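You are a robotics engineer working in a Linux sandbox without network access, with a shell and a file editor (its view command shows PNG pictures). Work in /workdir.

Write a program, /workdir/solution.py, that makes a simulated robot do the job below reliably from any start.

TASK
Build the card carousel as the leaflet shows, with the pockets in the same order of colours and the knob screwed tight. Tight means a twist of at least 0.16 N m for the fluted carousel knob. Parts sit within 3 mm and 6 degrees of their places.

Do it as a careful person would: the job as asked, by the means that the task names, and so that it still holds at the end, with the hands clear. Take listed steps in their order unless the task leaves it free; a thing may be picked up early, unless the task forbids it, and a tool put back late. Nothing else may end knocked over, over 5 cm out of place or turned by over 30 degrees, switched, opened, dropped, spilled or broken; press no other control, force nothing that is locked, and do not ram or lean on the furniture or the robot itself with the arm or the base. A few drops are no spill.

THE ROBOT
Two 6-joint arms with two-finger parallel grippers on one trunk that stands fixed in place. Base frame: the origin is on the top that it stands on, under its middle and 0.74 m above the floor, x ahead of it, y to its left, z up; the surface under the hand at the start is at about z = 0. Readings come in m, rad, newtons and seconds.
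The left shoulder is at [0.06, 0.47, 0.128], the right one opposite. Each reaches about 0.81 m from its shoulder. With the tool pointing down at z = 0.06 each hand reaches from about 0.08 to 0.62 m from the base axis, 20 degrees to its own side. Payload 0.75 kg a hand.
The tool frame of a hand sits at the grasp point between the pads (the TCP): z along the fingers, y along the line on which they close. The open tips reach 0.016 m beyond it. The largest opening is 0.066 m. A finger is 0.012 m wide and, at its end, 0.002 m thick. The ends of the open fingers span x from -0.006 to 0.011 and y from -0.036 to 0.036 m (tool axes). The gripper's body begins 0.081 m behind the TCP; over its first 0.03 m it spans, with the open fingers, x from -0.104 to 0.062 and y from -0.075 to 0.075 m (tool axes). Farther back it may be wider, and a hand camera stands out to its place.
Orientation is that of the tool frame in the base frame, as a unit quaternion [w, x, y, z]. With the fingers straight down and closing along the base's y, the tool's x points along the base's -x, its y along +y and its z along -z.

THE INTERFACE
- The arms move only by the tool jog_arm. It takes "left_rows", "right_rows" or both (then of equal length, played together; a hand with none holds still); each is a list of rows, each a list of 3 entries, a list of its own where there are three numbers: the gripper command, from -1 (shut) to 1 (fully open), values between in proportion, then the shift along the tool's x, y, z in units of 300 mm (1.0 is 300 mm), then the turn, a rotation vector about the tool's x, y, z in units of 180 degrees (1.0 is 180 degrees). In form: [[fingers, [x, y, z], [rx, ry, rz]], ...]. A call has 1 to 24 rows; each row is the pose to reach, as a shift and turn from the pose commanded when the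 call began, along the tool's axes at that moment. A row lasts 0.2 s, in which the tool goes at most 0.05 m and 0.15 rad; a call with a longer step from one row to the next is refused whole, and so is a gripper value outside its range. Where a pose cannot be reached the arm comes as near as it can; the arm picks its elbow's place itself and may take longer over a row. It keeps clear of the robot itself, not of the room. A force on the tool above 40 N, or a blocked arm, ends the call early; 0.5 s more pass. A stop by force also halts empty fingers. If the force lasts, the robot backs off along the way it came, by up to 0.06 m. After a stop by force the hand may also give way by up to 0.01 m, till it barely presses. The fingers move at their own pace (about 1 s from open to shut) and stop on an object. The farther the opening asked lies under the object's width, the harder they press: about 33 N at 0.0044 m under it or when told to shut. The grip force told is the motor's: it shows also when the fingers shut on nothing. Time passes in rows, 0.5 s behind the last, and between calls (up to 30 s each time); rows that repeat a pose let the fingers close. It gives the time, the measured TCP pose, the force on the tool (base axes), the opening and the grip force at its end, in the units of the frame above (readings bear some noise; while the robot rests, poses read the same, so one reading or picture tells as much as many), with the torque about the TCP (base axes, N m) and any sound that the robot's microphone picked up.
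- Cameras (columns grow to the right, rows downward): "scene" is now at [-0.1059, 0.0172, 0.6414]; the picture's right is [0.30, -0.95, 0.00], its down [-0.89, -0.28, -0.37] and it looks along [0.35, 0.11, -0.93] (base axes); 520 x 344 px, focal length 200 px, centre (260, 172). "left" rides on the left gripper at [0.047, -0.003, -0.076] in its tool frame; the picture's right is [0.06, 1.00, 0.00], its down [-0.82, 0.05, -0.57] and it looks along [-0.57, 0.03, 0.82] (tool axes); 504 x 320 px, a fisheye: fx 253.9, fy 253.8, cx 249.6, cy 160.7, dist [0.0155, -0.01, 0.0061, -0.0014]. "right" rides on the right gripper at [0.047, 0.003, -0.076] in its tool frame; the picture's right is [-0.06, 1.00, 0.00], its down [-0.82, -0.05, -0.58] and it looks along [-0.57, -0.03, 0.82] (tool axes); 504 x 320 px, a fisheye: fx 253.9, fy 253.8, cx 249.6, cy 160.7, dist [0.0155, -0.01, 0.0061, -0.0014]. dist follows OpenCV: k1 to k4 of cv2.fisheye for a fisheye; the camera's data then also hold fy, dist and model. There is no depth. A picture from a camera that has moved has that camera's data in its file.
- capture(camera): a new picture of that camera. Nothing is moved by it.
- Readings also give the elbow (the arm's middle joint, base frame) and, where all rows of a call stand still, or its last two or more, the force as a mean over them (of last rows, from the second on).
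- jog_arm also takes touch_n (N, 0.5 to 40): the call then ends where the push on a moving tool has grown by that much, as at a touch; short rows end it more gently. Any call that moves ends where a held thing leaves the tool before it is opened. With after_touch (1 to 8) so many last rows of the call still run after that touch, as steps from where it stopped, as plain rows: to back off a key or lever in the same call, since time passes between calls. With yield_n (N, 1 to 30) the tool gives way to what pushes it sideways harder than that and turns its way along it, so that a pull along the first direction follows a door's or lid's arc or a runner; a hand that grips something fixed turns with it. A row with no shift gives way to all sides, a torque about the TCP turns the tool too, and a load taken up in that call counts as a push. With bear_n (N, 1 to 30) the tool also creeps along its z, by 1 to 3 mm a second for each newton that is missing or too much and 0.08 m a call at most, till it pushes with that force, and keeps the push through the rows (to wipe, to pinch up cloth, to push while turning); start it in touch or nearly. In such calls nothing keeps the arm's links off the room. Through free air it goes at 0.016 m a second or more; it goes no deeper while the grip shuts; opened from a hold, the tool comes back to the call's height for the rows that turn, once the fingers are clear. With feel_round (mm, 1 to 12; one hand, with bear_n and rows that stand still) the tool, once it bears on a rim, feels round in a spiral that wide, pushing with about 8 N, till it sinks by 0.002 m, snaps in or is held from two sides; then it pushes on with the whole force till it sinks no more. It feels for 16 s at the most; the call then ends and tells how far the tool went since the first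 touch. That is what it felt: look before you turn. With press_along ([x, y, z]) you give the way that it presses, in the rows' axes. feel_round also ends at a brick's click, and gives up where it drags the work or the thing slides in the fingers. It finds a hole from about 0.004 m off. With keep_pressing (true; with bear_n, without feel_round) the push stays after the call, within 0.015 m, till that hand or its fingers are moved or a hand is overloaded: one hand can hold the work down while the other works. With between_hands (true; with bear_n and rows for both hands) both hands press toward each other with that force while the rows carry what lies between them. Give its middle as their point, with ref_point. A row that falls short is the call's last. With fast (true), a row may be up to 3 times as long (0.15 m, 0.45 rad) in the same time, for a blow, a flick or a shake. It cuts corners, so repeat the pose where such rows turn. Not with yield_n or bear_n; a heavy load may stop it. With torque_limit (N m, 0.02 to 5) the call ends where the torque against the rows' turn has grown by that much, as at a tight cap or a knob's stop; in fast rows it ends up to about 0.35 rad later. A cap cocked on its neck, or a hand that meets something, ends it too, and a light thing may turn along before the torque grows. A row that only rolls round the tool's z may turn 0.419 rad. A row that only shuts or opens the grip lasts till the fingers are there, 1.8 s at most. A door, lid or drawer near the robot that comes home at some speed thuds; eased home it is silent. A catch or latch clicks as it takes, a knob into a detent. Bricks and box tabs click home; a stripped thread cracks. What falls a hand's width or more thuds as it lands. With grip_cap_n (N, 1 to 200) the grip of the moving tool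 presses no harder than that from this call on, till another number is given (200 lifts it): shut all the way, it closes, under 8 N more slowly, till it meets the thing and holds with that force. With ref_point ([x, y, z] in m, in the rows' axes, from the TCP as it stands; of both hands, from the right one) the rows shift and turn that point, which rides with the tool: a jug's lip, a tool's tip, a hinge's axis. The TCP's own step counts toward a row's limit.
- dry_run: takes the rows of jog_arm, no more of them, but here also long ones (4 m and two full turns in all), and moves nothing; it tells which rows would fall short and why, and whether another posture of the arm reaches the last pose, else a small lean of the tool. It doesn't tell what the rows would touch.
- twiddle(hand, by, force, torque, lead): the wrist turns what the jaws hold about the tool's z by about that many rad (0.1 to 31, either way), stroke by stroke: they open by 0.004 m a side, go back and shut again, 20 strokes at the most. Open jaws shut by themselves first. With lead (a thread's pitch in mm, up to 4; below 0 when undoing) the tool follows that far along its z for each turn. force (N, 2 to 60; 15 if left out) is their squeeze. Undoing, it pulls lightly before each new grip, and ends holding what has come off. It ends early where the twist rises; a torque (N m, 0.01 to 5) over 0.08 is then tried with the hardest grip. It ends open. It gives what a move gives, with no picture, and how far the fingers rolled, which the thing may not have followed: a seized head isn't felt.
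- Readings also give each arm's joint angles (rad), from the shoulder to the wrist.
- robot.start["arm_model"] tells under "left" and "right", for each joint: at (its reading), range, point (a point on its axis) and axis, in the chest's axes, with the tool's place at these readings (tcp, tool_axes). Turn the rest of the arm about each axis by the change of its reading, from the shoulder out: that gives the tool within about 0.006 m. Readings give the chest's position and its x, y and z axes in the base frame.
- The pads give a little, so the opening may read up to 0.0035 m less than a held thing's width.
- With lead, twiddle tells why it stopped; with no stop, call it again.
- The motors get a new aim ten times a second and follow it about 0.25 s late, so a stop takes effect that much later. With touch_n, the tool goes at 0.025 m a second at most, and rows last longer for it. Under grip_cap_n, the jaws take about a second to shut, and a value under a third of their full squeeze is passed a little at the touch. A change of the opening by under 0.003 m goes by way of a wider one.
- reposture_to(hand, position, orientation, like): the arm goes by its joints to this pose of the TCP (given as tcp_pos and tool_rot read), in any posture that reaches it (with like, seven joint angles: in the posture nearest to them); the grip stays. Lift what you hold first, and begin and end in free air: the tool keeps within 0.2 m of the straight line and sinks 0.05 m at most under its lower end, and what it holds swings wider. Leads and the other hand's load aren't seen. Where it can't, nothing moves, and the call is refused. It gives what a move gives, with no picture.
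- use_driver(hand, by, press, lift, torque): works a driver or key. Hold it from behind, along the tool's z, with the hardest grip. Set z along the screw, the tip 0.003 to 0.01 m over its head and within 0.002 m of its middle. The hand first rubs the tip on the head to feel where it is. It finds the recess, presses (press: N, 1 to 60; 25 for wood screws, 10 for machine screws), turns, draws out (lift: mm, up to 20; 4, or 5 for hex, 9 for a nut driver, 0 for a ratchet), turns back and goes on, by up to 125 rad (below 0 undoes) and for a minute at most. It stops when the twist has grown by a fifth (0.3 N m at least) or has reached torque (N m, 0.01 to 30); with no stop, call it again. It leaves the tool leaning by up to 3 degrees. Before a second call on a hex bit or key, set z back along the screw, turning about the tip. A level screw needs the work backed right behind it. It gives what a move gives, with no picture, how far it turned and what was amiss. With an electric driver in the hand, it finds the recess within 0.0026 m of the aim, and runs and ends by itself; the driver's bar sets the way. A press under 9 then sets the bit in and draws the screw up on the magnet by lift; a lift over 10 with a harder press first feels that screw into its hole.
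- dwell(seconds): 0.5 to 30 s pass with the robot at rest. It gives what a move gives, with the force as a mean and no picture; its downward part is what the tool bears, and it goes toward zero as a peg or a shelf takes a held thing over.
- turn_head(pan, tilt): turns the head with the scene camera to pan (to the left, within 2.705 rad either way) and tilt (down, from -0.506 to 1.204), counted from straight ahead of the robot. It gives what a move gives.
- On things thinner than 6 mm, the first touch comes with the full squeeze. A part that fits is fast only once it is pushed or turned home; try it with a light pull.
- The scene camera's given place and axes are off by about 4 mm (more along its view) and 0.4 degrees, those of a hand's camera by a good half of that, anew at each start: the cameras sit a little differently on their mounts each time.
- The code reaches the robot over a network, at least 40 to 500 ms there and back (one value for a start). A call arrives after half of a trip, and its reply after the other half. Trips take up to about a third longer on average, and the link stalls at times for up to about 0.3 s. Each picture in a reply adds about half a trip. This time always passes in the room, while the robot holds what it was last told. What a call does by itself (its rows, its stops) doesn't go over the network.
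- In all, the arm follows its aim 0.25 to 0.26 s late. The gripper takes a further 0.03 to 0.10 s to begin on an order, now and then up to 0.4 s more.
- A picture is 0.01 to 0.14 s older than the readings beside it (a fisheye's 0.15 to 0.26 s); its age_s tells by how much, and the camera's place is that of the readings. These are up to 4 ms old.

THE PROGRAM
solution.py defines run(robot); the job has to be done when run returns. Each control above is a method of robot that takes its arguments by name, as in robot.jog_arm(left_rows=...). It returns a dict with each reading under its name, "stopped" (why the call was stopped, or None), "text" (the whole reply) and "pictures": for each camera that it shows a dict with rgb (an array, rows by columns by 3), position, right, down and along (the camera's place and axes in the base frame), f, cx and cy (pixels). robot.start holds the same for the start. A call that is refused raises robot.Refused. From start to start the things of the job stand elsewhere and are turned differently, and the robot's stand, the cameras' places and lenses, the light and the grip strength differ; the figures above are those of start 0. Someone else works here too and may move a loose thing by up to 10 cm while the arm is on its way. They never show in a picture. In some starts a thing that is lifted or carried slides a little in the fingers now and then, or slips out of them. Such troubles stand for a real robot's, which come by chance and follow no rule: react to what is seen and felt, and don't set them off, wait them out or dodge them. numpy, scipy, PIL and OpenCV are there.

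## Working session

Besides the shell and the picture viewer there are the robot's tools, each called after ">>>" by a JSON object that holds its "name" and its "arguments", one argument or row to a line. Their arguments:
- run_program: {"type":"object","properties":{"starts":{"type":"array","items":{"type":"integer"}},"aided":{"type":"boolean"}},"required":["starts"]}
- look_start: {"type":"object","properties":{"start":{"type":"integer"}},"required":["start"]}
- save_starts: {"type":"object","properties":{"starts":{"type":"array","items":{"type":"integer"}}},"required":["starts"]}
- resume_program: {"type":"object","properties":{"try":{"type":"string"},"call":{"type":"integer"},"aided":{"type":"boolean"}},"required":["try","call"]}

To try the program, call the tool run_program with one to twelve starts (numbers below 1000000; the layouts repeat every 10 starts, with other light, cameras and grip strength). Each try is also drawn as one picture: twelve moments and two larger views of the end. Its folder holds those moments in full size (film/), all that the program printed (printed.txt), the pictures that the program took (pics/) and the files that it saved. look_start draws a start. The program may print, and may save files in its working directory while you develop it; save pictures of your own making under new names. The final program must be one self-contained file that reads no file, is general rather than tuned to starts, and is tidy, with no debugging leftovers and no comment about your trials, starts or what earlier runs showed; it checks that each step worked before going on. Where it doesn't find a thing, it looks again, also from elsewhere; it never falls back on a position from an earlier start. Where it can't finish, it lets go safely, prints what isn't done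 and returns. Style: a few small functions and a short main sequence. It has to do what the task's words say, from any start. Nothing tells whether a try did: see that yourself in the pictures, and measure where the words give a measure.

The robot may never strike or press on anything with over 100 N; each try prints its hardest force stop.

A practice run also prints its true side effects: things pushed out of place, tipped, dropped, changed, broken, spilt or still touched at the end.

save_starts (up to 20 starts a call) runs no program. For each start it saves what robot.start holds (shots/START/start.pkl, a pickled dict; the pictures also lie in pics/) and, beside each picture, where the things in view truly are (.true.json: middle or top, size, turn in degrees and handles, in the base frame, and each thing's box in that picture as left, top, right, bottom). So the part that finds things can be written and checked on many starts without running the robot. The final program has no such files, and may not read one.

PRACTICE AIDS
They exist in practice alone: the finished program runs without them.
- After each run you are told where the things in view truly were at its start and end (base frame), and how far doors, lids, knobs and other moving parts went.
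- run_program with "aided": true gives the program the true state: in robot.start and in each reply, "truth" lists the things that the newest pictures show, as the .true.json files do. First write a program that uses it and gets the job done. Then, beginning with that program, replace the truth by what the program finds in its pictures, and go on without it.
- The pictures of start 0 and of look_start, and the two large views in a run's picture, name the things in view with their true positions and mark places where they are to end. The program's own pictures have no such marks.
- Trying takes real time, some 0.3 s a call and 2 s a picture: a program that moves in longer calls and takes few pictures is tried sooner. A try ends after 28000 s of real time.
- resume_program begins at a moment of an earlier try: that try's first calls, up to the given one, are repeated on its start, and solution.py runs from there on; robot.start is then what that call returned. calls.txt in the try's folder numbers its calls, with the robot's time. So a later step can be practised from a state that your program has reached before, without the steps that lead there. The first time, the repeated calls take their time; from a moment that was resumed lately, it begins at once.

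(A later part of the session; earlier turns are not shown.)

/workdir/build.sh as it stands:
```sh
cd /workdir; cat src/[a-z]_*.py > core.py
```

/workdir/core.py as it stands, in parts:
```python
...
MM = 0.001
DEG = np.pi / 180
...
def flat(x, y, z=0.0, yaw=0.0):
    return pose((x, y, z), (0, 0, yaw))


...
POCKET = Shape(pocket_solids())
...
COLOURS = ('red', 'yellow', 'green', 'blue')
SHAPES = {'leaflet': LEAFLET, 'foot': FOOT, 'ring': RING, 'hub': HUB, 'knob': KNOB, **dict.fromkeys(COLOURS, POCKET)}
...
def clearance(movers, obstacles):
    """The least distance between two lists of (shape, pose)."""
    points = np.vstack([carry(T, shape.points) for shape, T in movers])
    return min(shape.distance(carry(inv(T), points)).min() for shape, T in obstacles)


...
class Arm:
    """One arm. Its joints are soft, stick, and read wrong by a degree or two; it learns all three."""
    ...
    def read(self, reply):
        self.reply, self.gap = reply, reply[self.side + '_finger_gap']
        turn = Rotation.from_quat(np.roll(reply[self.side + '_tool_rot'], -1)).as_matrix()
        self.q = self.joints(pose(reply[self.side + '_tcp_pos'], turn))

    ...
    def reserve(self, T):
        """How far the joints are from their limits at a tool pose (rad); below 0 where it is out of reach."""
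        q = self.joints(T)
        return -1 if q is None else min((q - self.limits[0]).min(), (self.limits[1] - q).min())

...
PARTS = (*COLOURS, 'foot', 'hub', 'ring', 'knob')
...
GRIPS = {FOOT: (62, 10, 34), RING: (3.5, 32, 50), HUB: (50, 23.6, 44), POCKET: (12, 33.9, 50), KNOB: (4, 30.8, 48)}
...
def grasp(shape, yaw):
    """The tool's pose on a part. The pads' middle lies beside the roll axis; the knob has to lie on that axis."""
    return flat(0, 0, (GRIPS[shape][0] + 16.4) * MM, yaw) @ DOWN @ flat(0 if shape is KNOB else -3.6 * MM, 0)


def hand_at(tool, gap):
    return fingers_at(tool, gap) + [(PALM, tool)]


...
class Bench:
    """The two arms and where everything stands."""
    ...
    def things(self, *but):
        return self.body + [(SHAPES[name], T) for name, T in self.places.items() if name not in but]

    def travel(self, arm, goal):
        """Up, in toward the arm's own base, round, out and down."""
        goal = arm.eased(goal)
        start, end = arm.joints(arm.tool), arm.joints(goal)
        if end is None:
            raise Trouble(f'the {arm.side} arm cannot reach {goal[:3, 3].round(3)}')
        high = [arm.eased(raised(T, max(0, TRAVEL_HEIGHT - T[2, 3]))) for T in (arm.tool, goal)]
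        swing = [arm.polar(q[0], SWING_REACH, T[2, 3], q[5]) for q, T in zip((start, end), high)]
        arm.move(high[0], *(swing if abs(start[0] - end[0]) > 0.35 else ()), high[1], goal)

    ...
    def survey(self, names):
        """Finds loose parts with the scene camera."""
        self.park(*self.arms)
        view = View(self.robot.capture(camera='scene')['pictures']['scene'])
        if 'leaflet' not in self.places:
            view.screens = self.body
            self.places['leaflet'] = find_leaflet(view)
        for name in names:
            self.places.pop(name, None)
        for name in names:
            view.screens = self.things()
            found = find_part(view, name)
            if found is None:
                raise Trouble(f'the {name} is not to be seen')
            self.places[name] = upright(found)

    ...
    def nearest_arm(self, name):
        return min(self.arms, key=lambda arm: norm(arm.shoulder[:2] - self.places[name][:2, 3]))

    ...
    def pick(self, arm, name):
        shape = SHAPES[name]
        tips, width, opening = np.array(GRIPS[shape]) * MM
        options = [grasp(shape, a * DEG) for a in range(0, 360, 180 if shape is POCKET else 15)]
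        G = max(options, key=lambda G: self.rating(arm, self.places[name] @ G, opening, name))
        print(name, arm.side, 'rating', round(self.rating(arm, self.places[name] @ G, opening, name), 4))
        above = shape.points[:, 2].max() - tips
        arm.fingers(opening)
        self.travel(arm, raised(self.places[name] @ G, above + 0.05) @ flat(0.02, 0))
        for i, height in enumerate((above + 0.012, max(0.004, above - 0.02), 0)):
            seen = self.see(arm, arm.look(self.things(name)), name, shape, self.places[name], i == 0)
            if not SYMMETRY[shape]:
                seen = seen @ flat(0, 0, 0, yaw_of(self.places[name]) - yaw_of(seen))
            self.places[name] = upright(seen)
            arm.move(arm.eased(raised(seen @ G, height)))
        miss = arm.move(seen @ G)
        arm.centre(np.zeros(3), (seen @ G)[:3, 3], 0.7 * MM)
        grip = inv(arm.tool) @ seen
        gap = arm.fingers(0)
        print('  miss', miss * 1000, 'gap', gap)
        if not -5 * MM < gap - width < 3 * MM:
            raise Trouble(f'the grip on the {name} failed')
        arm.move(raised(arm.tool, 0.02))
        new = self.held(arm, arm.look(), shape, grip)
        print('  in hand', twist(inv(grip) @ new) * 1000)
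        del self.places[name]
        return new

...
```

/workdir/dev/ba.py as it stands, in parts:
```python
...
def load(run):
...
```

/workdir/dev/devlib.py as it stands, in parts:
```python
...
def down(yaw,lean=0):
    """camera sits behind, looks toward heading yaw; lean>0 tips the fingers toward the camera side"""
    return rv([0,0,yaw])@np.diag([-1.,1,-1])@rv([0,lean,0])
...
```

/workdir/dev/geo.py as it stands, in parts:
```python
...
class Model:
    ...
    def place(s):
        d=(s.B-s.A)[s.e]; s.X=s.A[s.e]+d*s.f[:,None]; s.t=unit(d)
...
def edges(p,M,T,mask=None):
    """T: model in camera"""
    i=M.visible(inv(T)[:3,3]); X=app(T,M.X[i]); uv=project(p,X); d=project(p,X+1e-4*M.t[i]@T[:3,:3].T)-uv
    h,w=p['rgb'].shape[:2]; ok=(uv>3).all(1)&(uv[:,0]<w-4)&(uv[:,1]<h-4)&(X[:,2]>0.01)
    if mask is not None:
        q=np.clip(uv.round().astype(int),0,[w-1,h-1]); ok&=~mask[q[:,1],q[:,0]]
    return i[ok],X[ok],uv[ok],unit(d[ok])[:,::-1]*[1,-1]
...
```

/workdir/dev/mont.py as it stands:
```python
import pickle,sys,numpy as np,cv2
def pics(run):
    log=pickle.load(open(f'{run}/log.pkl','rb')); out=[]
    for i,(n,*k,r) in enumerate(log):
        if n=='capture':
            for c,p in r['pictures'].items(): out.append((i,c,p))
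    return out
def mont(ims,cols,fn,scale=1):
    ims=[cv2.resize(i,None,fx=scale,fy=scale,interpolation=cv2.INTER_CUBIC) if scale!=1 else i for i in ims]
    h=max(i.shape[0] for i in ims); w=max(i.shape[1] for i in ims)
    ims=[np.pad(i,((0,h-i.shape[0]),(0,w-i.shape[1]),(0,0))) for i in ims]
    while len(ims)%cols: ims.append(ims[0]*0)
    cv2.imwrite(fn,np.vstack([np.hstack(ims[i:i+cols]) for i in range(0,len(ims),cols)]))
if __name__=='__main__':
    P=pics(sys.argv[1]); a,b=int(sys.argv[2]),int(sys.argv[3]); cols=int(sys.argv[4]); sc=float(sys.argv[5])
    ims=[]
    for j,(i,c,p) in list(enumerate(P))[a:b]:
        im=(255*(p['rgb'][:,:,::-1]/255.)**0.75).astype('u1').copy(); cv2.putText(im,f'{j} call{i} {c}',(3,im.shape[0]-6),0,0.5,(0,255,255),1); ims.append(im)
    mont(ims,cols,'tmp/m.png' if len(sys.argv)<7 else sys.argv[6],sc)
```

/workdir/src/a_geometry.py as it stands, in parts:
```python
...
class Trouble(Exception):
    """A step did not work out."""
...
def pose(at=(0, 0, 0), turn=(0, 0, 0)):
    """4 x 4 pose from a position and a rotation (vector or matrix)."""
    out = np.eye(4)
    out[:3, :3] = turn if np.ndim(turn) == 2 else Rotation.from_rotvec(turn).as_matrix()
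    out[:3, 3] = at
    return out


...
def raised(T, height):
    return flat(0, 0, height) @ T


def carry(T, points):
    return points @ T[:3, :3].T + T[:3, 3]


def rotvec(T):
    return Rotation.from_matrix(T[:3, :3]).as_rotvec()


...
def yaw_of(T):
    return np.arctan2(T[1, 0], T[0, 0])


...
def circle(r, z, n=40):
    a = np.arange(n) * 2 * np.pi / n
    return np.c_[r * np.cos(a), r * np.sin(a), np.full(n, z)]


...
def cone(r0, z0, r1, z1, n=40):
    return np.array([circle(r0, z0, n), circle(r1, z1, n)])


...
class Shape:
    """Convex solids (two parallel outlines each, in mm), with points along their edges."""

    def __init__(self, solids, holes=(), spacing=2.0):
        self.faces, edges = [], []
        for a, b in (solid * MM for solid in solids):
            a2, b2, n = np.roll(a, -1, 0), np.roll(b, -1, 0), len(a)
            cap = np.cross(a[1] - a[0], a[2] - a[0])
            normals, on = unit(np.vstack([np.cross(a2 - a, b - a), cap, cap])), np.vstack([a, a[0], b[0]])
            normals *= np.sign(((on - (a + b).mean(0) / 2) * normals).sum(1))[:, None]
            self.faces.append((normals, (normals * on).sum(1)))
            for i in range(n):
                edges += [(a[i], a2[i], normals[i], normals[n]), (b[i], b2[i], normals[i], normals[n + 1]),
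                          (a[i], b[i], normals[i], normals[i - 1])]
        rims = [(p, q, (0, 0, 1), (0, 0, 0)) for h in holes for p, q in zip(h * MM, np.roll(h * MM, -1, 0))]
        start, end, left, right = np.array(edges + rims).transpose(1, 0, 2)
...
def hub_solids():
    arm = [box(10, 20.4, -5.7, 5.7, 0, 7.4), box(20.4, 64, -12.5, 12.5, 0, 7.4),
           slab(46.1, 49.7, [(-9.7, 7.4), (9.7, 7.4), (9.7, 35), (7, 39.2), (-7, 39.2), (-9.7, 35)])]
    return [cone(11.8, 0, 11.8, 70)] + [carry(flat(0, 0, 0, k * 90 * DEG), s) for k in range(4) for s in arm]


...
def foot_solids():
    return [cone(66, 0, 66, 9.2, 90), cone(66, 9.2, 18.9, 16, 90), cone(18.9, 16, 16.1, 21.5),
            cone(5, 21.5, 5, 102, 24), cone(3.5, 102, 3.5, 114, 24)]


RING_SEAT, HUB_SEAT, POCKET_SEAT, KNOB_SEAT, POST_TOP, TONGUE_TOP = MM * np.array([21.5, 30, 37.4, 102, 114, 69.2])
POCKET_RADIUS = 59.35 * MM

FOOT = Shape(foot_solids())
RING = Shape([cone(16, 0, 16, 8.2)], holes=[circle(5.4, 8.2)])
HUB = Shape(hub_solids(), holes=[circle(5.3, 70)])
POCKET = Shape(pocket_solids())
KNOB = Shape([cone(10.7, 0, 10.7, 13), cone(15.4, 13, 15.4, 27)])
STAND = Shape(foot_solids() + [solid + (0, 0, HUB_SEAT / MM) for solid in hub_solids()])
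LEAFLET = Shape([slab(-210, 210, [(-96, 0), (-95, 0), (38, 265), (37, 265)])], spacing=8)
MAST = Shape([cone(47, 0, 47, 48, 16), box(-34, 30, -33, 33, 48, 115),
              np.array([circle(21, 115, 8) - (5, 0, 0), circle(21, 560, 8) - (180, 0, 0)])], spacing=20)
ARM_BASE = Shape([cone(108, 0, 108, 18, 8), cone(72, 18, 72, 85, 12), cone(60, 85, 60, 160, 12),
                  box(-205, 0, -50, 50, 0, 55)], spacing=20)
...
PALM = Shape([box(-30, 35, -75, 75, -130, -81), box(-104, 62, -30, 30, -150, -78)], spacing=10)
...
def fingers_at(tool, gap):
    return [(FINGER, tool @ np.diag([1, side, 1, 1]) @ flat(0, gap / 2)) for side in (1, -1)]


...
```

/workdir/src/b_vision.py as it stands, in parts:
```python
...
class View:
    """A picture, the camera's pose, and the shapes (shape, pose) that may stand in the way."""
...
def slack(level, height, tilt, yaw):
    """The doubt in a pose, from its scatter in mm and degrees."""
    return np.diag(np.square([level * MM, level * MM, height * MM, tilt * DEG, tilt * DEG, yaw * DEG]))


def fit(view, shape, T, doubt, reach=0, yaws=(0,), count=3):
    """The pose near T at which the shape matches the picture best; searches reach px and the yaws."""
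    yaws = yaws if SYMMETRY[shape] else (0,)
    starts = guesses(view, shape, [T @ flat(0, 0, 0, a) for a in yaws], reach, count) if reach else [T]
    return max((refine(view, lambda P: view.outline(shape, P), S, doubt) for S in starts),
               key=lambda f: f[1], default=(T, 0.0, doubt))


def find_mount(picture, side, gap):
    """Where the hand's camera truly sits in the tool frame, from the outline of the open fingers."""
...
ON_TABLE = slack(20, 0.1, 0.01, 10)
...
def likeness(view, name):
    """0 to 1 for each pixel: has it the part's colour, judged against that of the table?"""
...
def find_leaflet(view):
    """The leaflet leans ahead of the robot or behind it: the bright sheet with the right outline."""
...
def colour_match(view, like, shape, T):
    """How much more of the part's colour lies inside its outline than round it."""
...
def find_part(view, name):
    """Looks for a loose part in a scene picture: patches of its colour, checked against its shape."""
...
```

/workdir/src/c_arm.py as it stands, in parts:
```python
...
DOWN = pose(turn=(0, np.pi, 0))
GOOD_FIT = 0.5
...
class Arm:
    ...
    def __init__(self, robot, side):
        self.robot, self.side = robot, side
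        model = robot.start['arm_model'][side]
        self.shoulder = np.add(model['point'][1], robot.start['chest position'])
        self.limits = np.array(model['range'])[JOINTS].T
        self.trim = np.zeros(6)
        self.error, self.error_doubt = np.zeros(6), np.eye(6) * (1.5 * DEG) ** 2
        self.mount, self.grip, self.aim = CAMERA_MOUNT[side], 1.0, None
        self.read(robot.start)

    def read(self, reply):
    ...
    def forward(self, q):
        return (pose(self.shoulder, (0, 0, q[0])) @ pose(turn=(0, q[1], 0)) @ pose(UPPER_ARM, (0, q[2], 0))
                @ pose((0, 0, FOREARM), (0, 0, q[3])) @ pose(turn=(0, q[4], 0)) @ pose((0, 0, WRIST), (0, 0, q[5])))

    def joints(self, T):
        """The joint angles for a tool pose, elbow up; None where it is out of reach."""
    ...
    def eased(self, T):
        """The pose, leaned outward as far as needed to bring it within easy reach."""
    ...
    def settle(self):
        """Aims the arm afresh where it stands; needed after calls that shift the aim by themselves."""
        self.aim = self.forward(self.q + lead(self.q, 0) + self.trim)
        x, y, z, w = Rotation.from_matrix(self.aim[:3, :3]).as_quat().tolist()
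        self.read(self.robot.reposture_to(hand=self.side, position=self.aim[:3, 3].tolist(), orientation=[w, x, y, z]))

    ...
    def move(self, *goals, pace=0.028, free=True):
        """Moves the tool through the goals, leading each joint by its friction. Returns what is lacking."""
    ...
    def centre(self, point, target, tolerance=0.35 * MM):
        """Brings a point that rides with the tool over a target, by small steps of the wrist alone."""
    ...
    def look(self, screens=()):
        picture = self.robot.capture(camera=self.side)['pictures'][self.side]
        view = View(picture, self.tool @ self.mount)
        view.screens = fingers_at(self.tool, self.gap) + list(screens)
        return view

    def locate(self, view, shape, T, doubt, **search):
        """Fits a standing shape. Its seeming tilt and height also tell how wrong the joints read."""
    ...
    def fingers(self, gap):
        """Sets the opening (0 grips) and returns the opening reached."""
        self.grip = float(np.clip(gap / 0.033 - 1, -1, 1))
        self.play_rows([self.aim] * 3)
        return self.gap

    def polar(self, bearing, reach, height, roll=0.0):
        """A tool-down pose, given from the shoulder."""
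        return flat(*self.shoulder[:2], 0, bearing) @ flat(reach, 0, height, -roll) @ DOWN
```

>>> {"name": "run_program", "arguments": {
  "starts": [10,13],
  "aided": true
}}

```text
start 10: the program ran to its end; ended at 58 s after 21 calls; force stops 0; side effects: carousel foot is still touched; picture: runs/011_start10/film.png
truly, at the start (base frame, m): carousel foot middle [0.239, -0.035, 0.057], turned -19.0 degrees; white thrust ring middle [0.168, -0.173, 0.004], turned 40.0 degrees; grey carousel hub middle [0.053, 0.266, 0.035], turned 79.0 degrees; red card pocket middle [0.066, -0.099, 0.025], turned 84.0 degrees; yellow card pocket middle [0.196, 0.356, 0.025], turned -125.0 degrees; blue card pocket middle [0.204, 0.102, 0.025], turned 163.0 degrees; green card pocket middle [0.17, -0.274, 0.025], turned 120.0 degrees; fluted carousel knob middle [0.048, -0.229, 0.014], turned 28.0 degrees; leaflet middle [0.46, 0.045, 0.133], turned -87.0 degrees
truly, at the end (base frame, m): carousel foot middle [0.238, -0.036, 0.068], turned -19.0 degrees; white thrust ring middle [0.168, -0.173, 0.004], turned 40.0 degrees; grey carousel hub middle [0.053, 0.266, 0.035], turned 79.0 degrees; red card pocket middle [0.066, -0.099, 0.025], turned 84.0 degrees; yellow card pocket middle [0.196, 0.356, 0.025], turned -125.0 degrees; blue card pocket middle [0.204, 0.102, 0.025], turned 163.0 degrees; green card pocket middle [0.17, -0.274, 0.025], turned 120.0 degrees; fluted carousel knob middle [0.048, -0.229, 0.014], turned 28.0 degrees; leaflet middle [0.46, 0.045, 0.133], turned -87.0 degrees
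foot spot [200. -10.] 0.008868064275160393 0.03953332217038731
foot right rating 0.0248
  miss [-0.  -0.2 -0. ] gap 0.0094
Traceback (most recent call last):
  File "/workdir/dev/hooks.py", line 16, in wrap_run
    try: (entry or core.run)(robot)
         ~~~~~~~~~~~~~~~~~~~^^^^^^^
  File "/workdir/core.py", line 743, in run
    bench.shift_foot()
    ~~~~~~~~~~~~~~~~^^
  File "/workdir/core.py", line 723, in shift_foot
    grip = self.pick(arm, 'foot')
  File "/workdir/core.py", line 675, in pick
    new = self.held(arm, arm.look(), shape, grip)
  File "/workdir/core.py", line 649, in held
    raise Trouble('the part has slipped')
core.Trouble: the part has slipped

start 13: the program ran to its end; ended at 66 s after 33 calls; force stops 0; side effects: none; picture: runs/011_start13/film.png
truly, at the start (base frame, m): carousel foot middle [0.186, 0.058, 0.057], turned -10.0 degrees; white thrust ring middle [0.204, -0.337, 0.004], turned -40.0 degrees; grey carousel hub middle [0.064, 0.304, 0.035], turned -61.0 degrees; red card pocket middle [0.202, -0.136, 0.025], turned 105.0 degrees; yellow card pocket middle [0.191, 0.298, 0.025], turned -92.0 degrees; blue card pocket middle [0.348, 0.278, 0.025], turned -90.0 degrees; green card pocket middle [0.057, -0.328, 0.025], turned -167.0 degrees; fluted carousel knob middle [0.05, -0.117, 0.014], turned -1.0 degrees
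truly, at the end (base frame, m): carousel foot middle [0.188, 0.025, 0.057], turned -9.0 degrees; white thrust ring middle [0.265, -0.37, 0.004], turned -70.0 degrees; grey carousel hub middle [0.064, 0.304, 0.035], turned -61.0 degrees; red card pocket middle [0.202, -0.136, 0.025], turned 105.0 degrees; yellow card pocket middle [0.191, 0.298, 0.025], turned -92.0 degrees; blue card pocket middle [0.348, 0.278, 0.025], turned -90.0 degrees; green card pocket middle [0.057, -0.328, 0.025], turned -167.0 degrees; fluted carousel knob middle [0.05, -0.117, 0.014], turned -1.0 degrees; leaflet middle [0.423, -0.06, 0.133], turned -88.0 degrees
foot spot [180.  20.] 0.009174402050256346 0.04464929441795873
foot left rating 0.0249
  miss [-0.9  0.7 -1.2] gap 0.0095
  in hand [ -0.2  -0.6   0.2  -9.9  -1.6 -14.5]
  put [ 0.1 -1.1  2.7] [ 0.  -0.7 -2.2]
ring right rating 0.0249
Traceback (most recent call last):
  File "/workdir/dev/hooks.py", line 16, in wrap_run
    try: (entry or core.run)(robot)
         ~~~~~~~~~~~~~~~~~~~^^^^^^^
  File "/workdir/core.py", line 748, in run
    grip = bench.pick(arm, name)
  File "/workdir/core.py", line 662, in pick
    seen = self.see(arm, arm.look(self.things(name)), name, shape, self.places[name], i == 0)
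  File "/workdir/core.py", line 640, in see
    raise Trouble(f'the {name} is not where it was')
core.Trouble: the ring is not where it was
```

```bash
cd /workdir && python dev/show.py runs/011_start10 4:9 2 1.4
```

```text
5 pictures
```

View /workdir/tmp/m.png

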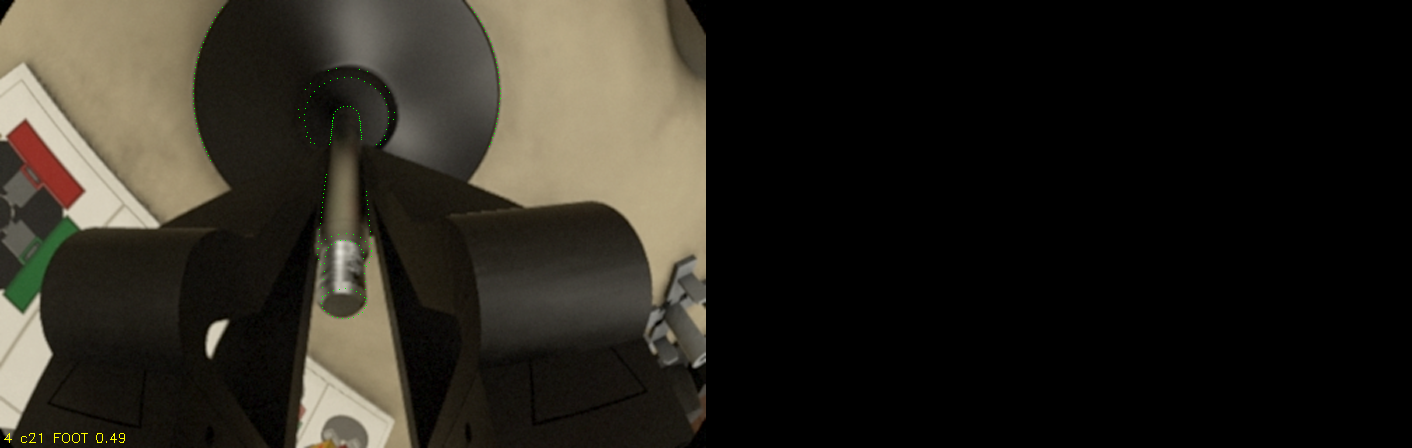

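```bash
cd /workdir && cat tmp/t_scene.py | head -40; python - <<'E'
import pickle,json,numpy as np,glob
import core
from core import *
np.set_printoptions(precision=2,suppress=True,linewidth=200)
class R: pass
r=R(); r.start=pickle.load(open('shots/0/start.pkl','rb'))
a=Arm(r,'left'); print(a.limits)
print(open('shots/0/pics/000_scene.true.json').read()[:700])
import pickle
L=pickle.load(open('runs/011_start13/log.pkl','rb'))
print(L[-2][2]['text'][:1500])
print([k for k in L[-2][2]])
E
```

```text
import sys,pickle,json,time; sys.path[:0]=['.','dev']
from core import *
from mont import mont
np.set_printoptions(precision=3,suppress=True,linewidth=200)
ims=[]
for i in map(int,sys.argv[1:]):
    s=pickle.load(open(f'shots/{i}/start.pkl','rb')); tr=json.load(open(f'shots/{i}/pics/000_scene.true.json'))['things']
    t0=time.time(); v=View(s['pictures']['scene']); v.screens=[(MAST,np.eye(4))]+[(ARM_BASE,flat(.06,y)) for y in (.47,-.47)]
    im=cv2.resize(s['pictures']['scene']['rgb'][:,:,::-1],None,fx=1.25,fy=1.25)
    def dr(sh,T,c):
        for q in v.outline(sh,T)[1]: cv2.circle(im,tuple(((q+.1)*1.25).round().astype(int).tolist()),0,c,-1)
    L,sh=find_leaflet(v); 0 and print(i,'leaflet',L[:2,3],round(yaw_of(L)/DEG),round(sh,2),[(t['centre'],t['yaw']) for t in tr if t['name']=='leaflet'],round(time.time()-t0,1)); dr(LEAFLET,L,(0,255,0))
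    v.screens+=[(LEAFLET,L)]; line=[]
    for n in (*COLOURS,'foot','hub','ring','knob'):
        f=find_part(v,n); t=[t for t in tr if n in t['name']][0]; out=[]
        for T,sh,r in f[:2]:
            e=(T[:2,3]-t['centre'][:2])*1000; ye=wrap(yaw_of(T)/DEG-t['yaw']-180,SYMMETRY[SHAPES[n]]/DEG or 1e-9)
            out.append(f'[{norm(e):.0f} {ye:.0f}d {sh:.2f} {r:.2f}]' if not out else f'({sh*r:.2f})')
        if f: dr(SHAPES[n],f[0][0],(0,255,0)); v.screens.append((SHAPES[n],f[0][0]))
        line.append(n[:2]+''.join(out))
    print(i,*line,round(time.time()-t0,1))
    ims.append(im)
mont(ims[:9],3,'tmp/m.png')
[[-3.05 -1.82  0.03 -3.05 -1.83 -3.05]
 [ 3.05  1.22  3.11  3.05  2.2   3.05]]
{"time_s": 0.0, "things": [{"name": "carousel foot", "centre": [0.239, -0.035, 0.057], "size": [0.132, 0.132, 0.114], "yaw": -19.0, "tilt": 0, "foot_top_z": [0.0, 0.114], "box": [284, 140, 321, 174]}, {"name": "white thrust ring", "centre": [0.168, -0.173, 0.004], "size": [0.032, 0.032, 0.009], "yaw": 40.0, "tilt": 0, "foot_top_z": [0.0, 0.009], "box": [332, 181, 343, 191]}, {"name": "grey carousel hub", "centre": [0.053, 0.266, 0.035], "size": [0.128, 0.128, 0.07], "yaw": 79.0, "tilt": 0, "foot_top_z": [0.0, 0.07], "box": [186, 163, 222, 197]}, {"name": "red card pocket", "centre": [0.066, -0.099, 0.025], "size": [0.096, 0.034, 0.05], "yaw": 84.0, "tilt": 0, "foot_top_z": [0.0, 0.05], "box"
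t: 66.2
left_tcp_pos: [0.3321, 0.4743, 0.2582]
left_tool_rot: [0.017, 0.006, 1.0, 0.02]
left_wrist_force: [1.5, 0.3, 0.6]
left_torque: [0.01, 0.03, -0.03]
left_finger_gap: 0.0215
left_gripper_force: 0.0
left_joint angles: [0.014, -0.305, 0.0, 1.791, -0.04, 1.625, -0.002]
left_elbow: [0.027, 0.4699, 0.4319]
right_tcp_pos: [0.1937, -0.3479, 0.076]
right_tool_rot: [-0.001, -0.383, 0.924, 0.0]
right_wrist_force: [2.3, 0.6, 1.0]
right_torque: [-0.15, 0.13, 0.01]
right_finger_gap: 0.05
right_gripper_force: 0.0
right_joint angles: [0.742, -0.459, 0.0, 2.545, 0.0, 1.059, -0.047]
right_elbow: [0.001, -0.524, 0.4229]
right joints allow a turn about the tool's z of: [2.967, -2.967]
chest position: [0.0001, -0.0, 0.128]
chest axes: [[1.0, 0.0, 0.0], [0.0, 1.0, 0.0], [0.0, 0.0, 1.0]]
head pan, tilt: [-0.002, 1.201]
['stopped', 'text', 't', 'left_tcp_pos', 'left_tool_rot', 'left_wrist_force', 'left_torque', 'left_finger_gap', 'left_gripper_force', 'left_joint angles', 'left_elbow', 'right_tcp_pos', 'right_tool_rot', 'right_wrist_force', 'right_torque', 'right_finger_gap', 'right_gripper_force', 'right_joint angles', 'right_elbow', "right joints allow a turn about the tool's z of", 'chest position', 'chest axes', 'head pan, tilt', 'truth', 'pictures']
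```

```bash
cd /workdir && cat > tmp/t_plan.py <<'E'
import sys,pickle,json; sys.path[:0]=['.','dev']
from core import *
np.set_printoptions(precision=3,suppress=True,linewidth=200)
class R: pass
for i in range(10):
    r=R(); r.start=pickle.load(open(f'shots/{i}/start.pkl','rb')); b=Bench(r)
    tr={}
    for j in range(i,40,10):
        for t in json.load(open(f'shots/{j}/pics/000_scene.true.json'))['things']:
            for n in SHAPES:
                if n in t['name']: tr[n]=t
    for n,t in tr.items(): b.places[n]=flat(*t['centre'][:2],0,(t['yaw']+(180 if n in COLOURS else 0))*DEG)
    line=[]
    for n in PARTS:
        arm=b.nearest_arm(n); sh=SHAPES[n]; op=GRIPS[sh][2]*MM
        rs=[(clearance(hand_at(b.places[n]@grasp(sh,a*DEG),op),b.things(n)),arm.reserve(b.places[n]@grasp(sh,a*DEG))) for a in range(0,360,180 if sh is POCKET else 30)]
        c=sorted([c for c,q in rs if q>0.05])[::-1]
        line.append(f"{n[:2]}:{arm.side[0]} d{norm(arm.shoulder[:2]-b.places[n][:2,3])*1000:.0f} c{c[0]*1000:.0f}/{c[-1]*1000:.0f}" if c else n+' NONE')
    print(i,b.places['foot'][:2,3],*line)
E
python tmp/t_plan.py
```

```text
0 [ 0.239 -0.035] re:r d371 c12/12 ye:l d177 c30/30 gr:r d225 c26/26 bl:l d395 c10/10 fo:r d470 c61/57 hu:l d204 c68/35 ri:r d316 c6/5 kn:r d241 c24/18
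1 [0.122 0.093] re:l d317 c16/16 ye:r d263 c46/46 gr:l d187 c27/21 bl:r d303 c29/29 fo:l d382 c44/39 hu:r d377 c59/52 ri:l d266 c5/4 kn:l d249 c5/3
2 [ 0.164 -0.053] re:r d233 c19/19 ye:l d221 c53/53 gr:r d145 c13/13 bl:l d358 c16/16 fo:r d430 c60/41 hu:l d213 c64/46 ri:r d318 c17/8 kn:r d230 c23/15
3 [0.186 0.058] re:r d363 c20/20 ye:l d216 c27/27 gr:r d142 c6/5 bl:l d346 c30/30 fo:l d431 c90/46 hu:l d166 c46/3 ri:r d196 c37/18 kn:r d353 c17/-14
4 [ 0.145 -0.052] re:r d446 c14/14 ye:l d410 c13/13 gr:r d223 c22/22 bl:l d335 c52/52 fo:r d427 c55/41 hu:l d205 c76/38 ri:l d464 c13/10 kn:r d176 c24/10
5 [0.21  0.004] re:r d210 c32/32 ye:l d197 c43/43 gr:r d344 c12/12 bl:l d318 c16/16 fo:l d490 c60/54 hu:l d321 c56/26 ri:r d318 c14/9 kn:r d375 c1/-17
6 [0.129 0.009] re:r d327 c15/15 ye:l d276 c42/42 gr:r d243 c33/33 bl:l d225 c33/33 fo:l d466 c44/20 hu:l d229 c66/55 ri:r d310 c17/14 kn:r d212 c26/23
7 [ 0.193 -0.016] re:r d339 c18/17 ye:l d269 c13/13 gr:r d239 c38/38 bl:l d361 c19/19 fo:r d473 c95/53 hu:l d198 c64/27 ri:r d175 c27/13 kn:r d295 c12/9
8 [ 0.15  -0.042] re:l d327 c22/22 ye:r d156 c14/-12 gr:l d262 c47/47 bl:r d239 c26/26 fo:r d437 c57/41 hu:r d252 c57/52 ri:l d258 c33/31 kn:l d312 c20/17
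9 [ 0.106 -0.137] re:r d286 c18/18 ye:l d287 c56/56 gr:r d179 c15/15 bl:r d406 c13/13 fo:r d336 c51/39 hu:l d387 c67/63 ri:r d174 c15/4 kn:r d302 c5/3
```

```bash
cd /workdir && python - <<'E'
s=open('tmp/t_plan.py').read()
s=s.replace("for n in PARTS:","for n in ('foot','ring','hub','green','blue','yellow','red','knob'):").replace("    print(i,b.places","    print(i,b.places")
s=s.replace("""        line.append(""","""        if n=='knob': line.append(str(b.places[n][:2,3]))
        if n!='foot': P=b.places.pop(n)
        else: P=b.places[n]
        line.append(""").replace("b.places[n][:2,3])*1000:.0f}","P[:2,3])*1000:.0f}")
open('tmp/t_plan.py','w').write(s)
E
python tmp/t_plan.py
```

```text
0 [ 0.239 -0.035] fo:r d470 c61/57 ri:r d316 c6/5 hu:l d204 c68/35 gr:r d225 c26/26 bl:l d395 c10/10 ye:l d177 c30/30 re:r d371 c12/12 [ 0.048 -0.229] kn:r d241 c24/21
1 [0.122 0.093] fo:l d382 c44/39 ri:l d266 c5/4 hu:r d377 c59/52 gr:l d187 c27/21 bl:r d303 c29/29 ye:r d263 c46/46 re:l d317 c16/16 [0.095 0.223] kn:l d249 c5/3
2 [ 0.164 -0.053] fo:r d430 c60/41 ri:r d318 c17/8 hu:l d213 c64/46 gr:r d145 c13/13 bl:l d358 c16/16 ye:l d221 c53/53 re:r d233 c19/19 [-0.017 -0.253] kn:r d230 c23/20
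3 [0.186 0.058] fo:l d431 c90/46 ri:r d196 c37/18 hu:l d166 c46/3 gr:r d142 c6/5 bl:l d346 c30/30 ye:l d216 c27/27 re:r d363 c20/20 [ 0.05  -0.117] kn:r d353 c17/-14
4 [ 0.145 -0.052] fo:r d427 c55/41 ri:l d464 c13/10 hu:l d205 c76/38 gr:r d223 c22/22 bl:l d335 c52/52 ye:l d410 c13/13 re:r d446 c14/14 [ 0.009 -0.302] kn:r d176 c25/10
5 [0.21  0.004] fo:l d490 c60/54 ri:r d318 c14/9 hu:l d321 c56/26 gr:r d344 c12/12 bl:l d318 c16/16 ye:l d197 c43/43 re:r d210 c32/32 [ 0.036 -0.096] kn:r d375 c1/-17
6 [0.129 0.009] fo:l d466 c44/20 ri:r d310 c17/14 hu:l d229 c66/55 gr:r d243 c33/33 bl:l d225 c33/33 ye:l d276 c48/43 re:r d327 c15/15 [ 0.028 -0.26 ] kn:r d212 c26/23
7 [ 0.193 -0.016] fo:r d473 c95/53 ri:r d175 c27/13 hu:l d198 c64/27 gr:r d239 c38/38 bl:l d361 c19/19 ye:l d269 c35/35 re:r d339 c18/17 [ 0.188 -0.204] kn:r d295 c12/9
8 [ 0.15  -0.042] fo:r d437 c57/41 ri:l d258 c33/31 hu:r d252 c57/52 gr:l d262 c47/47 bl:r d239 c26/26 ye:r d156 c25/-12 re:l d327 c22/22 [0.011 0.162] kn:l d312 c20/17
9 [ 0.106 -0.137] fo:r d336 c51/39 ri:r d174 c15/4 hu:l d387 c67/63 gr:r d179 c15/15 bl:r d406 c13/13 ye:l d287 c56/56 re:r d286 c18/18 [-0.016 -0.178] kn:r d302 c5/3
```

```bash
cd /workdir && cat > src/d_job.py <<'E'


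# ---------------------------------------------------------------- the bench

PARTS = (*COLOURS, 'foot', 'hub', 'ring', 'knob')
STEPS = ('ring', 'hub', 'green', 'blue', 'yellow', 'red', 'knob')
ROUND = ('red', 'yellow', 'blue', 'green')  # the leaflet's view from above, anticlockwise
SEATS = {'foot': np.eye(4), 'ring': flat(0, 0, RING_SEAT), 'hub': flat(0, 0, HUB_SEAT), 'knob': flat(0, 0, KNOB_SEAT),
         **{name: flat(0, 0, POCKET_SEAT, k * 90 * DEG) @ flat(0, POCKET_RADIUS) for k, name in enumerate(ROUND)}}
# For each shape: height of the fingertips on it, its width there, the opening to approach with (mm).
GRIPS = {FOOT: (62, 10, 34), RING: (3.5, 32, 50), HUB: (50, 23.6, 44), POCKET: (14, 33.9, 50), KNOB: (4, 30.8, 48)}
GRIP_YAWS = {HUB: range(45, 360, 90), POCKET: (0, 180)}
TRAVEL_HEIGHT, SWING_REACH = 0.21, 0.26


def grasps(shape, leans=(0,)):
    """Tool poses on a part. The pads' middle lies beside the roll axis; the knob has to lie on that axis."""
    return [flat(0, 0, (GRIPS[shape][0] + 16.4) * MM, yaw * DEG) @ DOWN @ pose(turn=(0, lean * DEG, 0))
            @ flat(0 if shape is KNOB else -3.6 * MM, 0) for lean in leans for yaw in GRIP_YAWS.get(shape, range(0, 360, 15))]


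def hand_at(tool, gap):
    return fingers_at(tool, gap) + [(PALM, tool)]


def upright(T):
    return flat(*T[:2, 3], 0, yaw_of(T))


def entry_height(name):
    """How far above its seat a part first meets the post or its tongue."""
    return (TONGUE_TOP if name in COLOURS else POST_TOP) - SEATS[name][2, 3]


class Bench:
    """The two arms, where the loose things stand, and what is built on the foot."""

    def __init__(self, robot):
        self.robot, self.places, self.built = robot, {}, []
        self.arms = [Arm(robot, side) for side in ('left', 'right')]
        self.body = [(MAST, np.eye(4))] + [(ARM_BASE, flat(*arm.shoulder[:2])) for arm in self.arms]

    def things(self, *but):
        places = {**self.places, **{name: self.places['foot'] @ SEATS[name] for name in self.built}}
        return self.body + [(SHAPES[name], T) for name, T in places.items() if name not in but]

    def rating(self, arm, tool, gap, *but):
        """How good a tool pose is (below 0: of no use): clear of everything first, then easy for the arm."""
        if arm.reserve(tool) < 0.06:
            return -1
        return min(0.025, clearance(hand_at(tool, gap), self.things(*but))) - 0.001 * abs(arm.joints(tool)[5])

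    def travel(self, arm, goal):
        """Up, in toward the arm's own base, round, out and down."""
        goal = arm.eased(goal)
        start, end = arm.joints(arm.tool), arm.joints(goal)
        if end is None:
            raise Trouble(f'the {arm.side} arm cannot reach {goal[:3, 3].round(3)}')
        high = [arm.eased(raised(T, max(0, TRAVEL_HEIGHT - T[2, 3]))) for T in (arm.tool, goal)]
        swing = [arm.polar(q[0], SWING_REACH, T[2, 3], q[5]) for q, T in zip((start, end), high)]
        arm.move(high[0], *(swing if abs(start[0] - end[0]) > 0.35 else ()), high[1], goal)

    def park(self):
        for arm in self.arms:
            if norm(arm.tool[:2, 3] - arm.shoulder[:2] - (SWING_REACH, 0)) > 0.03:
                self.travel(arm, arm.polar(0, SWING_REACH, 0.26))

    def survey(self, wanted):
        """Finds the carousel and the loose parts with the scene camera."""
        self.park()
        view = View(self.robot.capture(camera='scene')['pictures']['scene'])
        view.screens = self.body
        if 'leaflet' not in self.places:
            self.places['leaflet'] = find_leaflet(view)
        known = self.things(*PARTS)
        for name in ['foot'] * bool(self.built) + [name for name in PARTS if name not in self.built + ['foot'] * bool(self.built)]:
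            view.screens = known
            found = self.find_carousel(view) if name == 'foot' and self.built else find_part(view, name)
            if found is not None:
                self.places[name] = upright(found)
                known = known + [(SHAPES[name], found)]
                if name == 'foot':
                    known += [(SHAPES[n], found @ SEATS[n]) for n in self.built]
            elif name in (wanted, 'foot'):
                raise Trouble(f'the {name} is not to be seen')

    def carousel(self):
        return Shape([carry(SEATS[name], solid * MM) / MM for name in ['foot'] + self.built for solid in SHAPES[name].solids],
                     symmetry=360 if 'hub' in self.built else 0)

    def find_carousel(self, view):
        shape = self.carousel()
        for reach, spin in ((6, 20), (40, 180)):
            found, share, _ = fit(view, shape, self.places['foot'], ON_TABLE, reach, np.arange(-spin, spin + 1, 10) * DEG, 6)
            if share > 0.4:
                pockets = {name: likeness(view, name) for name in self.built if name in COLOURS}
                return max((found @ flat(0, 0, 0, k * 90 * DEG) for k in range(4)), key=lambda T: sum(
                    colour_match(view, like, POCKET, T @ SEATS[name]) for name, like in pockets.items()))

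    def see(self, arm, view, name, shape, rough):
        """Fits a standing shape in a hand's picture and notes its place."""
        T = self.places[name]
        search = dict(reach=45, yaws=np.arange(-8, 9, 4) * DEG, count=5) if rough else dict(reach=6, count=2)
        found, share = arm.locate(view, shape, T, slack(15 if rough else 4, 0.3, 0.05, 3), **search)
        if share < GOOD_FIT:
            raise Trouble(f'the {name} is not where it was')
        if not shape.symmetry:
            found = found @ flat(0, 0, 0, yaw_of(T) - yaw_of(found))
        self.places[name] = upright(found)
        return found

    def check_hold(self, arm, view):
        """Finds how the held part lies in the fingers."""
        shape = SHAPES[arm.holds]
        view.screens = fingers_at(arm.tool, arm.gap)
        found, share, _ = fit(view, shape, arm.tool @ arm.hold, slack(2, 2, 3, 4), reach=6, count=2,
                              yaws=np.arange(-9, 10, 3) * DEG if shape is HUB else (0,))
        if share < 0.35:
            raise Trouble(f'the {arm.holds} has slipped')
        arm.hold = inv(arm.tool) @ found
        view.screens += [(shape, found)]

    def pick(self, arm, name, G):
        shape = SHAPES[name]
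        tips, width, opening = np.array(GRIPS[shape]) * MM
        above = shape.points[:, 2].max() - tips
        arm.fingers(opening)
        self.travel(arm, raised(self.places[name] @ G, above + 0.05) @ flat(0.02, 0))
        for i, height in enumerate((above + 0.012, max(0.004, above - 0.02), 0)):
            seen = self.see(arm, arm.look(self.things(name)), name, shape, i == 0)
            arm.move(arm.eased(raised(seen @ G, height)))
        arm.move(seen @ G)
        arm.centre(np.zeros(3), (seen @ G)[:3, 3], 0.7 * MM)
        hold = inv(arm.tool) @ seen
        if not -5 * MM < arm.fingers(0) - width < 3 * MM:
            raise Trouble(f'the grip on the {name} failed')
        arm.holds, arm.hold = name, hold
        arm.move(raised(arm.tool, 0.02))
        self.check_hold(arm, arm.look())

    def put_down(self, arm, spot):
        name = arm.holds
        above = raised(spot, 0.02) @ inv(arm.hold)
        if norm((above - arm.tool)[:2, 3]) > 0.01 and name != 'foot':
            self.travel(arm, above)
        arm.move(above)
        self.check_hold(arm, arm.look())
        arm.move(raised(spot, 0.003) @ inv(arm.hold))
        arm.move(raised(spot, -0.002) @ inv(arm.hold), free=False)
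        self.places[name] = spot
        self.let_go(arm)

    def let_go(self, arm):
        arm.holds = None
        arm.fingers(arm.gap + 0.010)
        arm.move(raised(arm.tool, 0.03), arm.eased(raised(arm.tool, max(0.04, 0.17 - arm.tool[2, 3]))))

    def stand_cost(self, xy):
        reach = max(norm(xy - arm.shoulder[:2]) for arm in self.arms)
        room = clearance([(FOOT, flat(*xy))], self.things('foot', *self.built))
        return max(0, reach - 0.50) + max(0, 0.18 - xy[0]) + 0.5 * max(0, 0.05 - room) + 10 * max(0, 0.015 - room)

    def nearest_arm(self, name):
        return min(self.arms, key=lambda arm: norm(arm.shoulder[:2] - self.places[name][:2, 3]))

    def best_grasp(self, arm, name, options):
        return max(options, key=lambda G: self.rating(arm, self.places[name] @ G, GRIPS[SHAPES[name]][2] * MM, name))

    def set_foot(self):
        """Stands the foot where both arms reach it."""
        spot = min(np.mgrid[0.14:0.245:0.01, -0.06:0.065:0.01].reshape(2, -1).T, key=self.stand_cost)
        if self.stand_cost(self.places['foot'][:2, 3]) > self.stand_cost(spot) + 0.015:
            arm = self.nearest_arm('foot')
            self.pick(arm, 'foot', self.best_grasp(arm, 'foot', grasps(FOOT)))
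            self.put_down(arm, flat(*spot, 0, yaw_of(arm.tool @ arm.hold)))

    def seat_rating(self, arm, name, seat, hold):
        tool = self.places['foot'] @ seat @ inv(hold)
        return min(self.rating(arm, raised(tool, h), GRIPS[SHAPES[name]][1] * MM + 0.010, name, 'foot', 'hub', 'ring')
                   for h in (0, entry_height(name) + 0.004))

    def sight(self, arm, seat, rough=False):
        """Looks at the held part and its seat; returns the seat's pose."""
        view = arm.look()
        self.check_hold(arm, view)
        view.screens += self.things(arm.holds, 'foot', 'hub', 'ring')
        return self.see(arm, view, 'foot', STAND if 'hub' in self.built else FOOT, rough) @ seat

    def line_up(self, arm, seat):
        """Brings the held part's hole just over the post or tongue."""
        entry, hole = entry_height(arm.holds), np.array([0, -11.45 * MM * (arm.holds in COLOURS), 0])
        self.travel(arm, raised(self.places['foot'] @ seat, entry + 0.055) @ inv(arm.hold))
        arm.move(arm.eased(raised(self.sight(arm, seat, rough=True), entry + 0.02) @ inv(arm.hold)))
        target = self.sight(arm, seat)
        arm.move(raised(target, entry + 0.003) @ inv(arm.hold))
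        for _ in range(3):
            arm.centre(carry(arm.hold, hole), carry(target, hole))
            target = self.sight(arm, seat)
            miss = carry(inv(target) @ arm.tool @ arm.hold, hole) - hole
            note('lined up', (miss - (0, 0, entry)) * 1000, rotvec(inv(target) @ arm.tool @ arm.hold) / DEG, arm.hold[:3, 3] * 1000)
            if norm(miss[:2]) < 0.6 * MM:
                break
        return target

    def lower(self, arm, target, end):
        """Lowers the held part in short steps, till it is so high over its seat."""
        height = lambda: (arm.tool @ arm.hold)[2, 3] - target[2, 3]
        goal, step = height(), 0.008
        while goal > end:
            goal, step = max(end, goal - step), 0.015
            arm.move(raised(target, goal) @ inv(arm.hold), pace=0.008, free=False)
            note('  lower', round(goal * 1000, 1), (arm.tool @ arm.hold - target)[:3, 3] * 1000, arm.reply[arm.side + '_wrist_force'])
            if DEBUG and arm.holds not in ('ring', 'hub'):
                arm.look()
            if height() > goal + 0.008:
                raise Trouble(f'the {arm.holds} is stuck')

    def mount(self, name):
        shape, arm = SHAPES[name], self.nearest_arm(name)
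        if name == 'hub':
            self.places['foot'] = flat(*self.places['foot'][:2, 3], 0, 45 * DEG)
        if name == STEPS[2]:
            self.places['foot'] = min((self.places['foot'] @ flat(0, 0, 0, k * 90 * DEG) for k in range(4)), key=lambda T: sum(
                norm((T @ SEATS[n])[:2, 3] - self.nearest_arm(n).shoulder[:2]) ** 2 for n in COLOURS if n in self.places))
        seats = [SEATS[name] @ flat(0, 0, 0, a) for a in np.arange(0, 2 * np.pi - 0.01, shape.symmetry or 15 * DEG)]
        options = grasps(shape)
        if shape is POCKET:
            options = [G for G in options if self.seat_rating(arm, name, seats[0], inv(G)) > 0]
        self.pick(arm, name, self.best_grasp(arm, name, options))
        seat = max(seats, key=lambda S: self.seat_rating(arm, name, S, arm.hold))
        target = self.line_up(arm, seat)
        if name == 'knob':
            self.lower(arm, target, entry_height(name) - 0.004)
            for k in range(3):
                reply = self.robot.twiddle(hand=arm.side, by=25, force=15, torque=0.2, lead=1.25)
                arm.read(reply)
                note([l for l in reply['text'].split('\n') if not l.startswith(('left_', 'right_', 'chest', 'head'))], arm.tool[:3, 3] * 1000)
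                arm.look()
            arm.aim = arm.forward(arm.q)
        else:
            self.lower(arm, target, 0)
        self.let_go(arm)
        arm.look()
        del self.places[name]
        self.built.append(name)

    def recover(self):
        """Empties the hands and lifts them clear."""
        for arm in self.arms:
            if arm.tool[2, 3] < 0.2:
                arm.move(arm.eased(raised(arm.tool, 0.02)))
            if arm.holds and arm.gap > GRIPS[SHAPES[arm.holds]][1] * MM - 0.006:
                self.put_down(arm, self.places[arm.holds])
            arm.holds = None


DEBUG = True
note = print


def run(robot):
    bench = Bench(robot)
    for arm in bench.arms:
        arm.mount = find_mount(robot.start['pictures'][arm.side], arm.side, arm.gap)[0]
        arm.settle()
    robot.turn_head(pan=0, tilt=1.2)
    for name in STEPS:
        for attempt in range(3):
            try:
                bench.survey(name)
                if not bench.built:
                    bench.set_foot()
                note('==', name)
                bench.mount(name)
                break
            except Trouble as trouble:
                print(trouble)
                bench.recover()
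        else:
            return
    bench.park()
    robot.capture(camera='scene')
E
python - <<'E'
import re
s=open('/workdir/src/a_geometry.py').read()
s=s.replace('''    """Convex solids (two parallel outlines each, in mm), with points along their edges."""

    def __init__(self, solids, holes=(), spacing=2.0):
        self.faces, edges = [], []''','''    """Convex solids (two parallel outlines each, in mm), with points along their edges.

    It looks the same after a turn of so many degrees (symmetry; 0 if it is round).
    """

    def __init__(self, solids, holes=(), spacing=2.0, symmetry=360):
        self.solids, self.symmetry, self.faces, edges = solids, symmetry * DEG, [], []''')
s=s.replace("FOOT = Shape(foot_solids())","FOOT = Shape(foot_solids(), symmetry=0)").replace("holes=[circle(5.4, 8.2)])","holes=[circle(5.4, 8.2)], symmetry=0)")
s=s.replace("holes=[circle(5.3, 70)])","holes=[circle(5.3, 70)], symmetry=90)").replace("cone(15.4, 13, 15.4, 27)])","cone(15.4, 13, 15.4, 27)], symmetry=0)")
s=s.replace("for solid in hub_solids()])","for solid in hub_solids()], symmetry=90)")
s=re.sub(r"SYMMETRY = .*\n","",s)
open('/workdir/src/a_geometry.py','w').write(s)
s=open('/workdir/src/b_vision.py').read()
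s=s.replace("SYMMETRY[shape]","shape.symmetry")
open('/workdir/src/b_vision.py','w').write(s)
s=open('/workdir/src/c_arm.py').read()
s=s.replace("""        self.read(robot.start)
""","""        self.holds, self.hold = None, None  # the held part's name, and its pose in the tool frame
        self.read(robot.start)
""")
open('/workdir/src/c_arm.py','w').write(s)
E
sh build.sh; python -c "import core"
```

```text
(no output)
```

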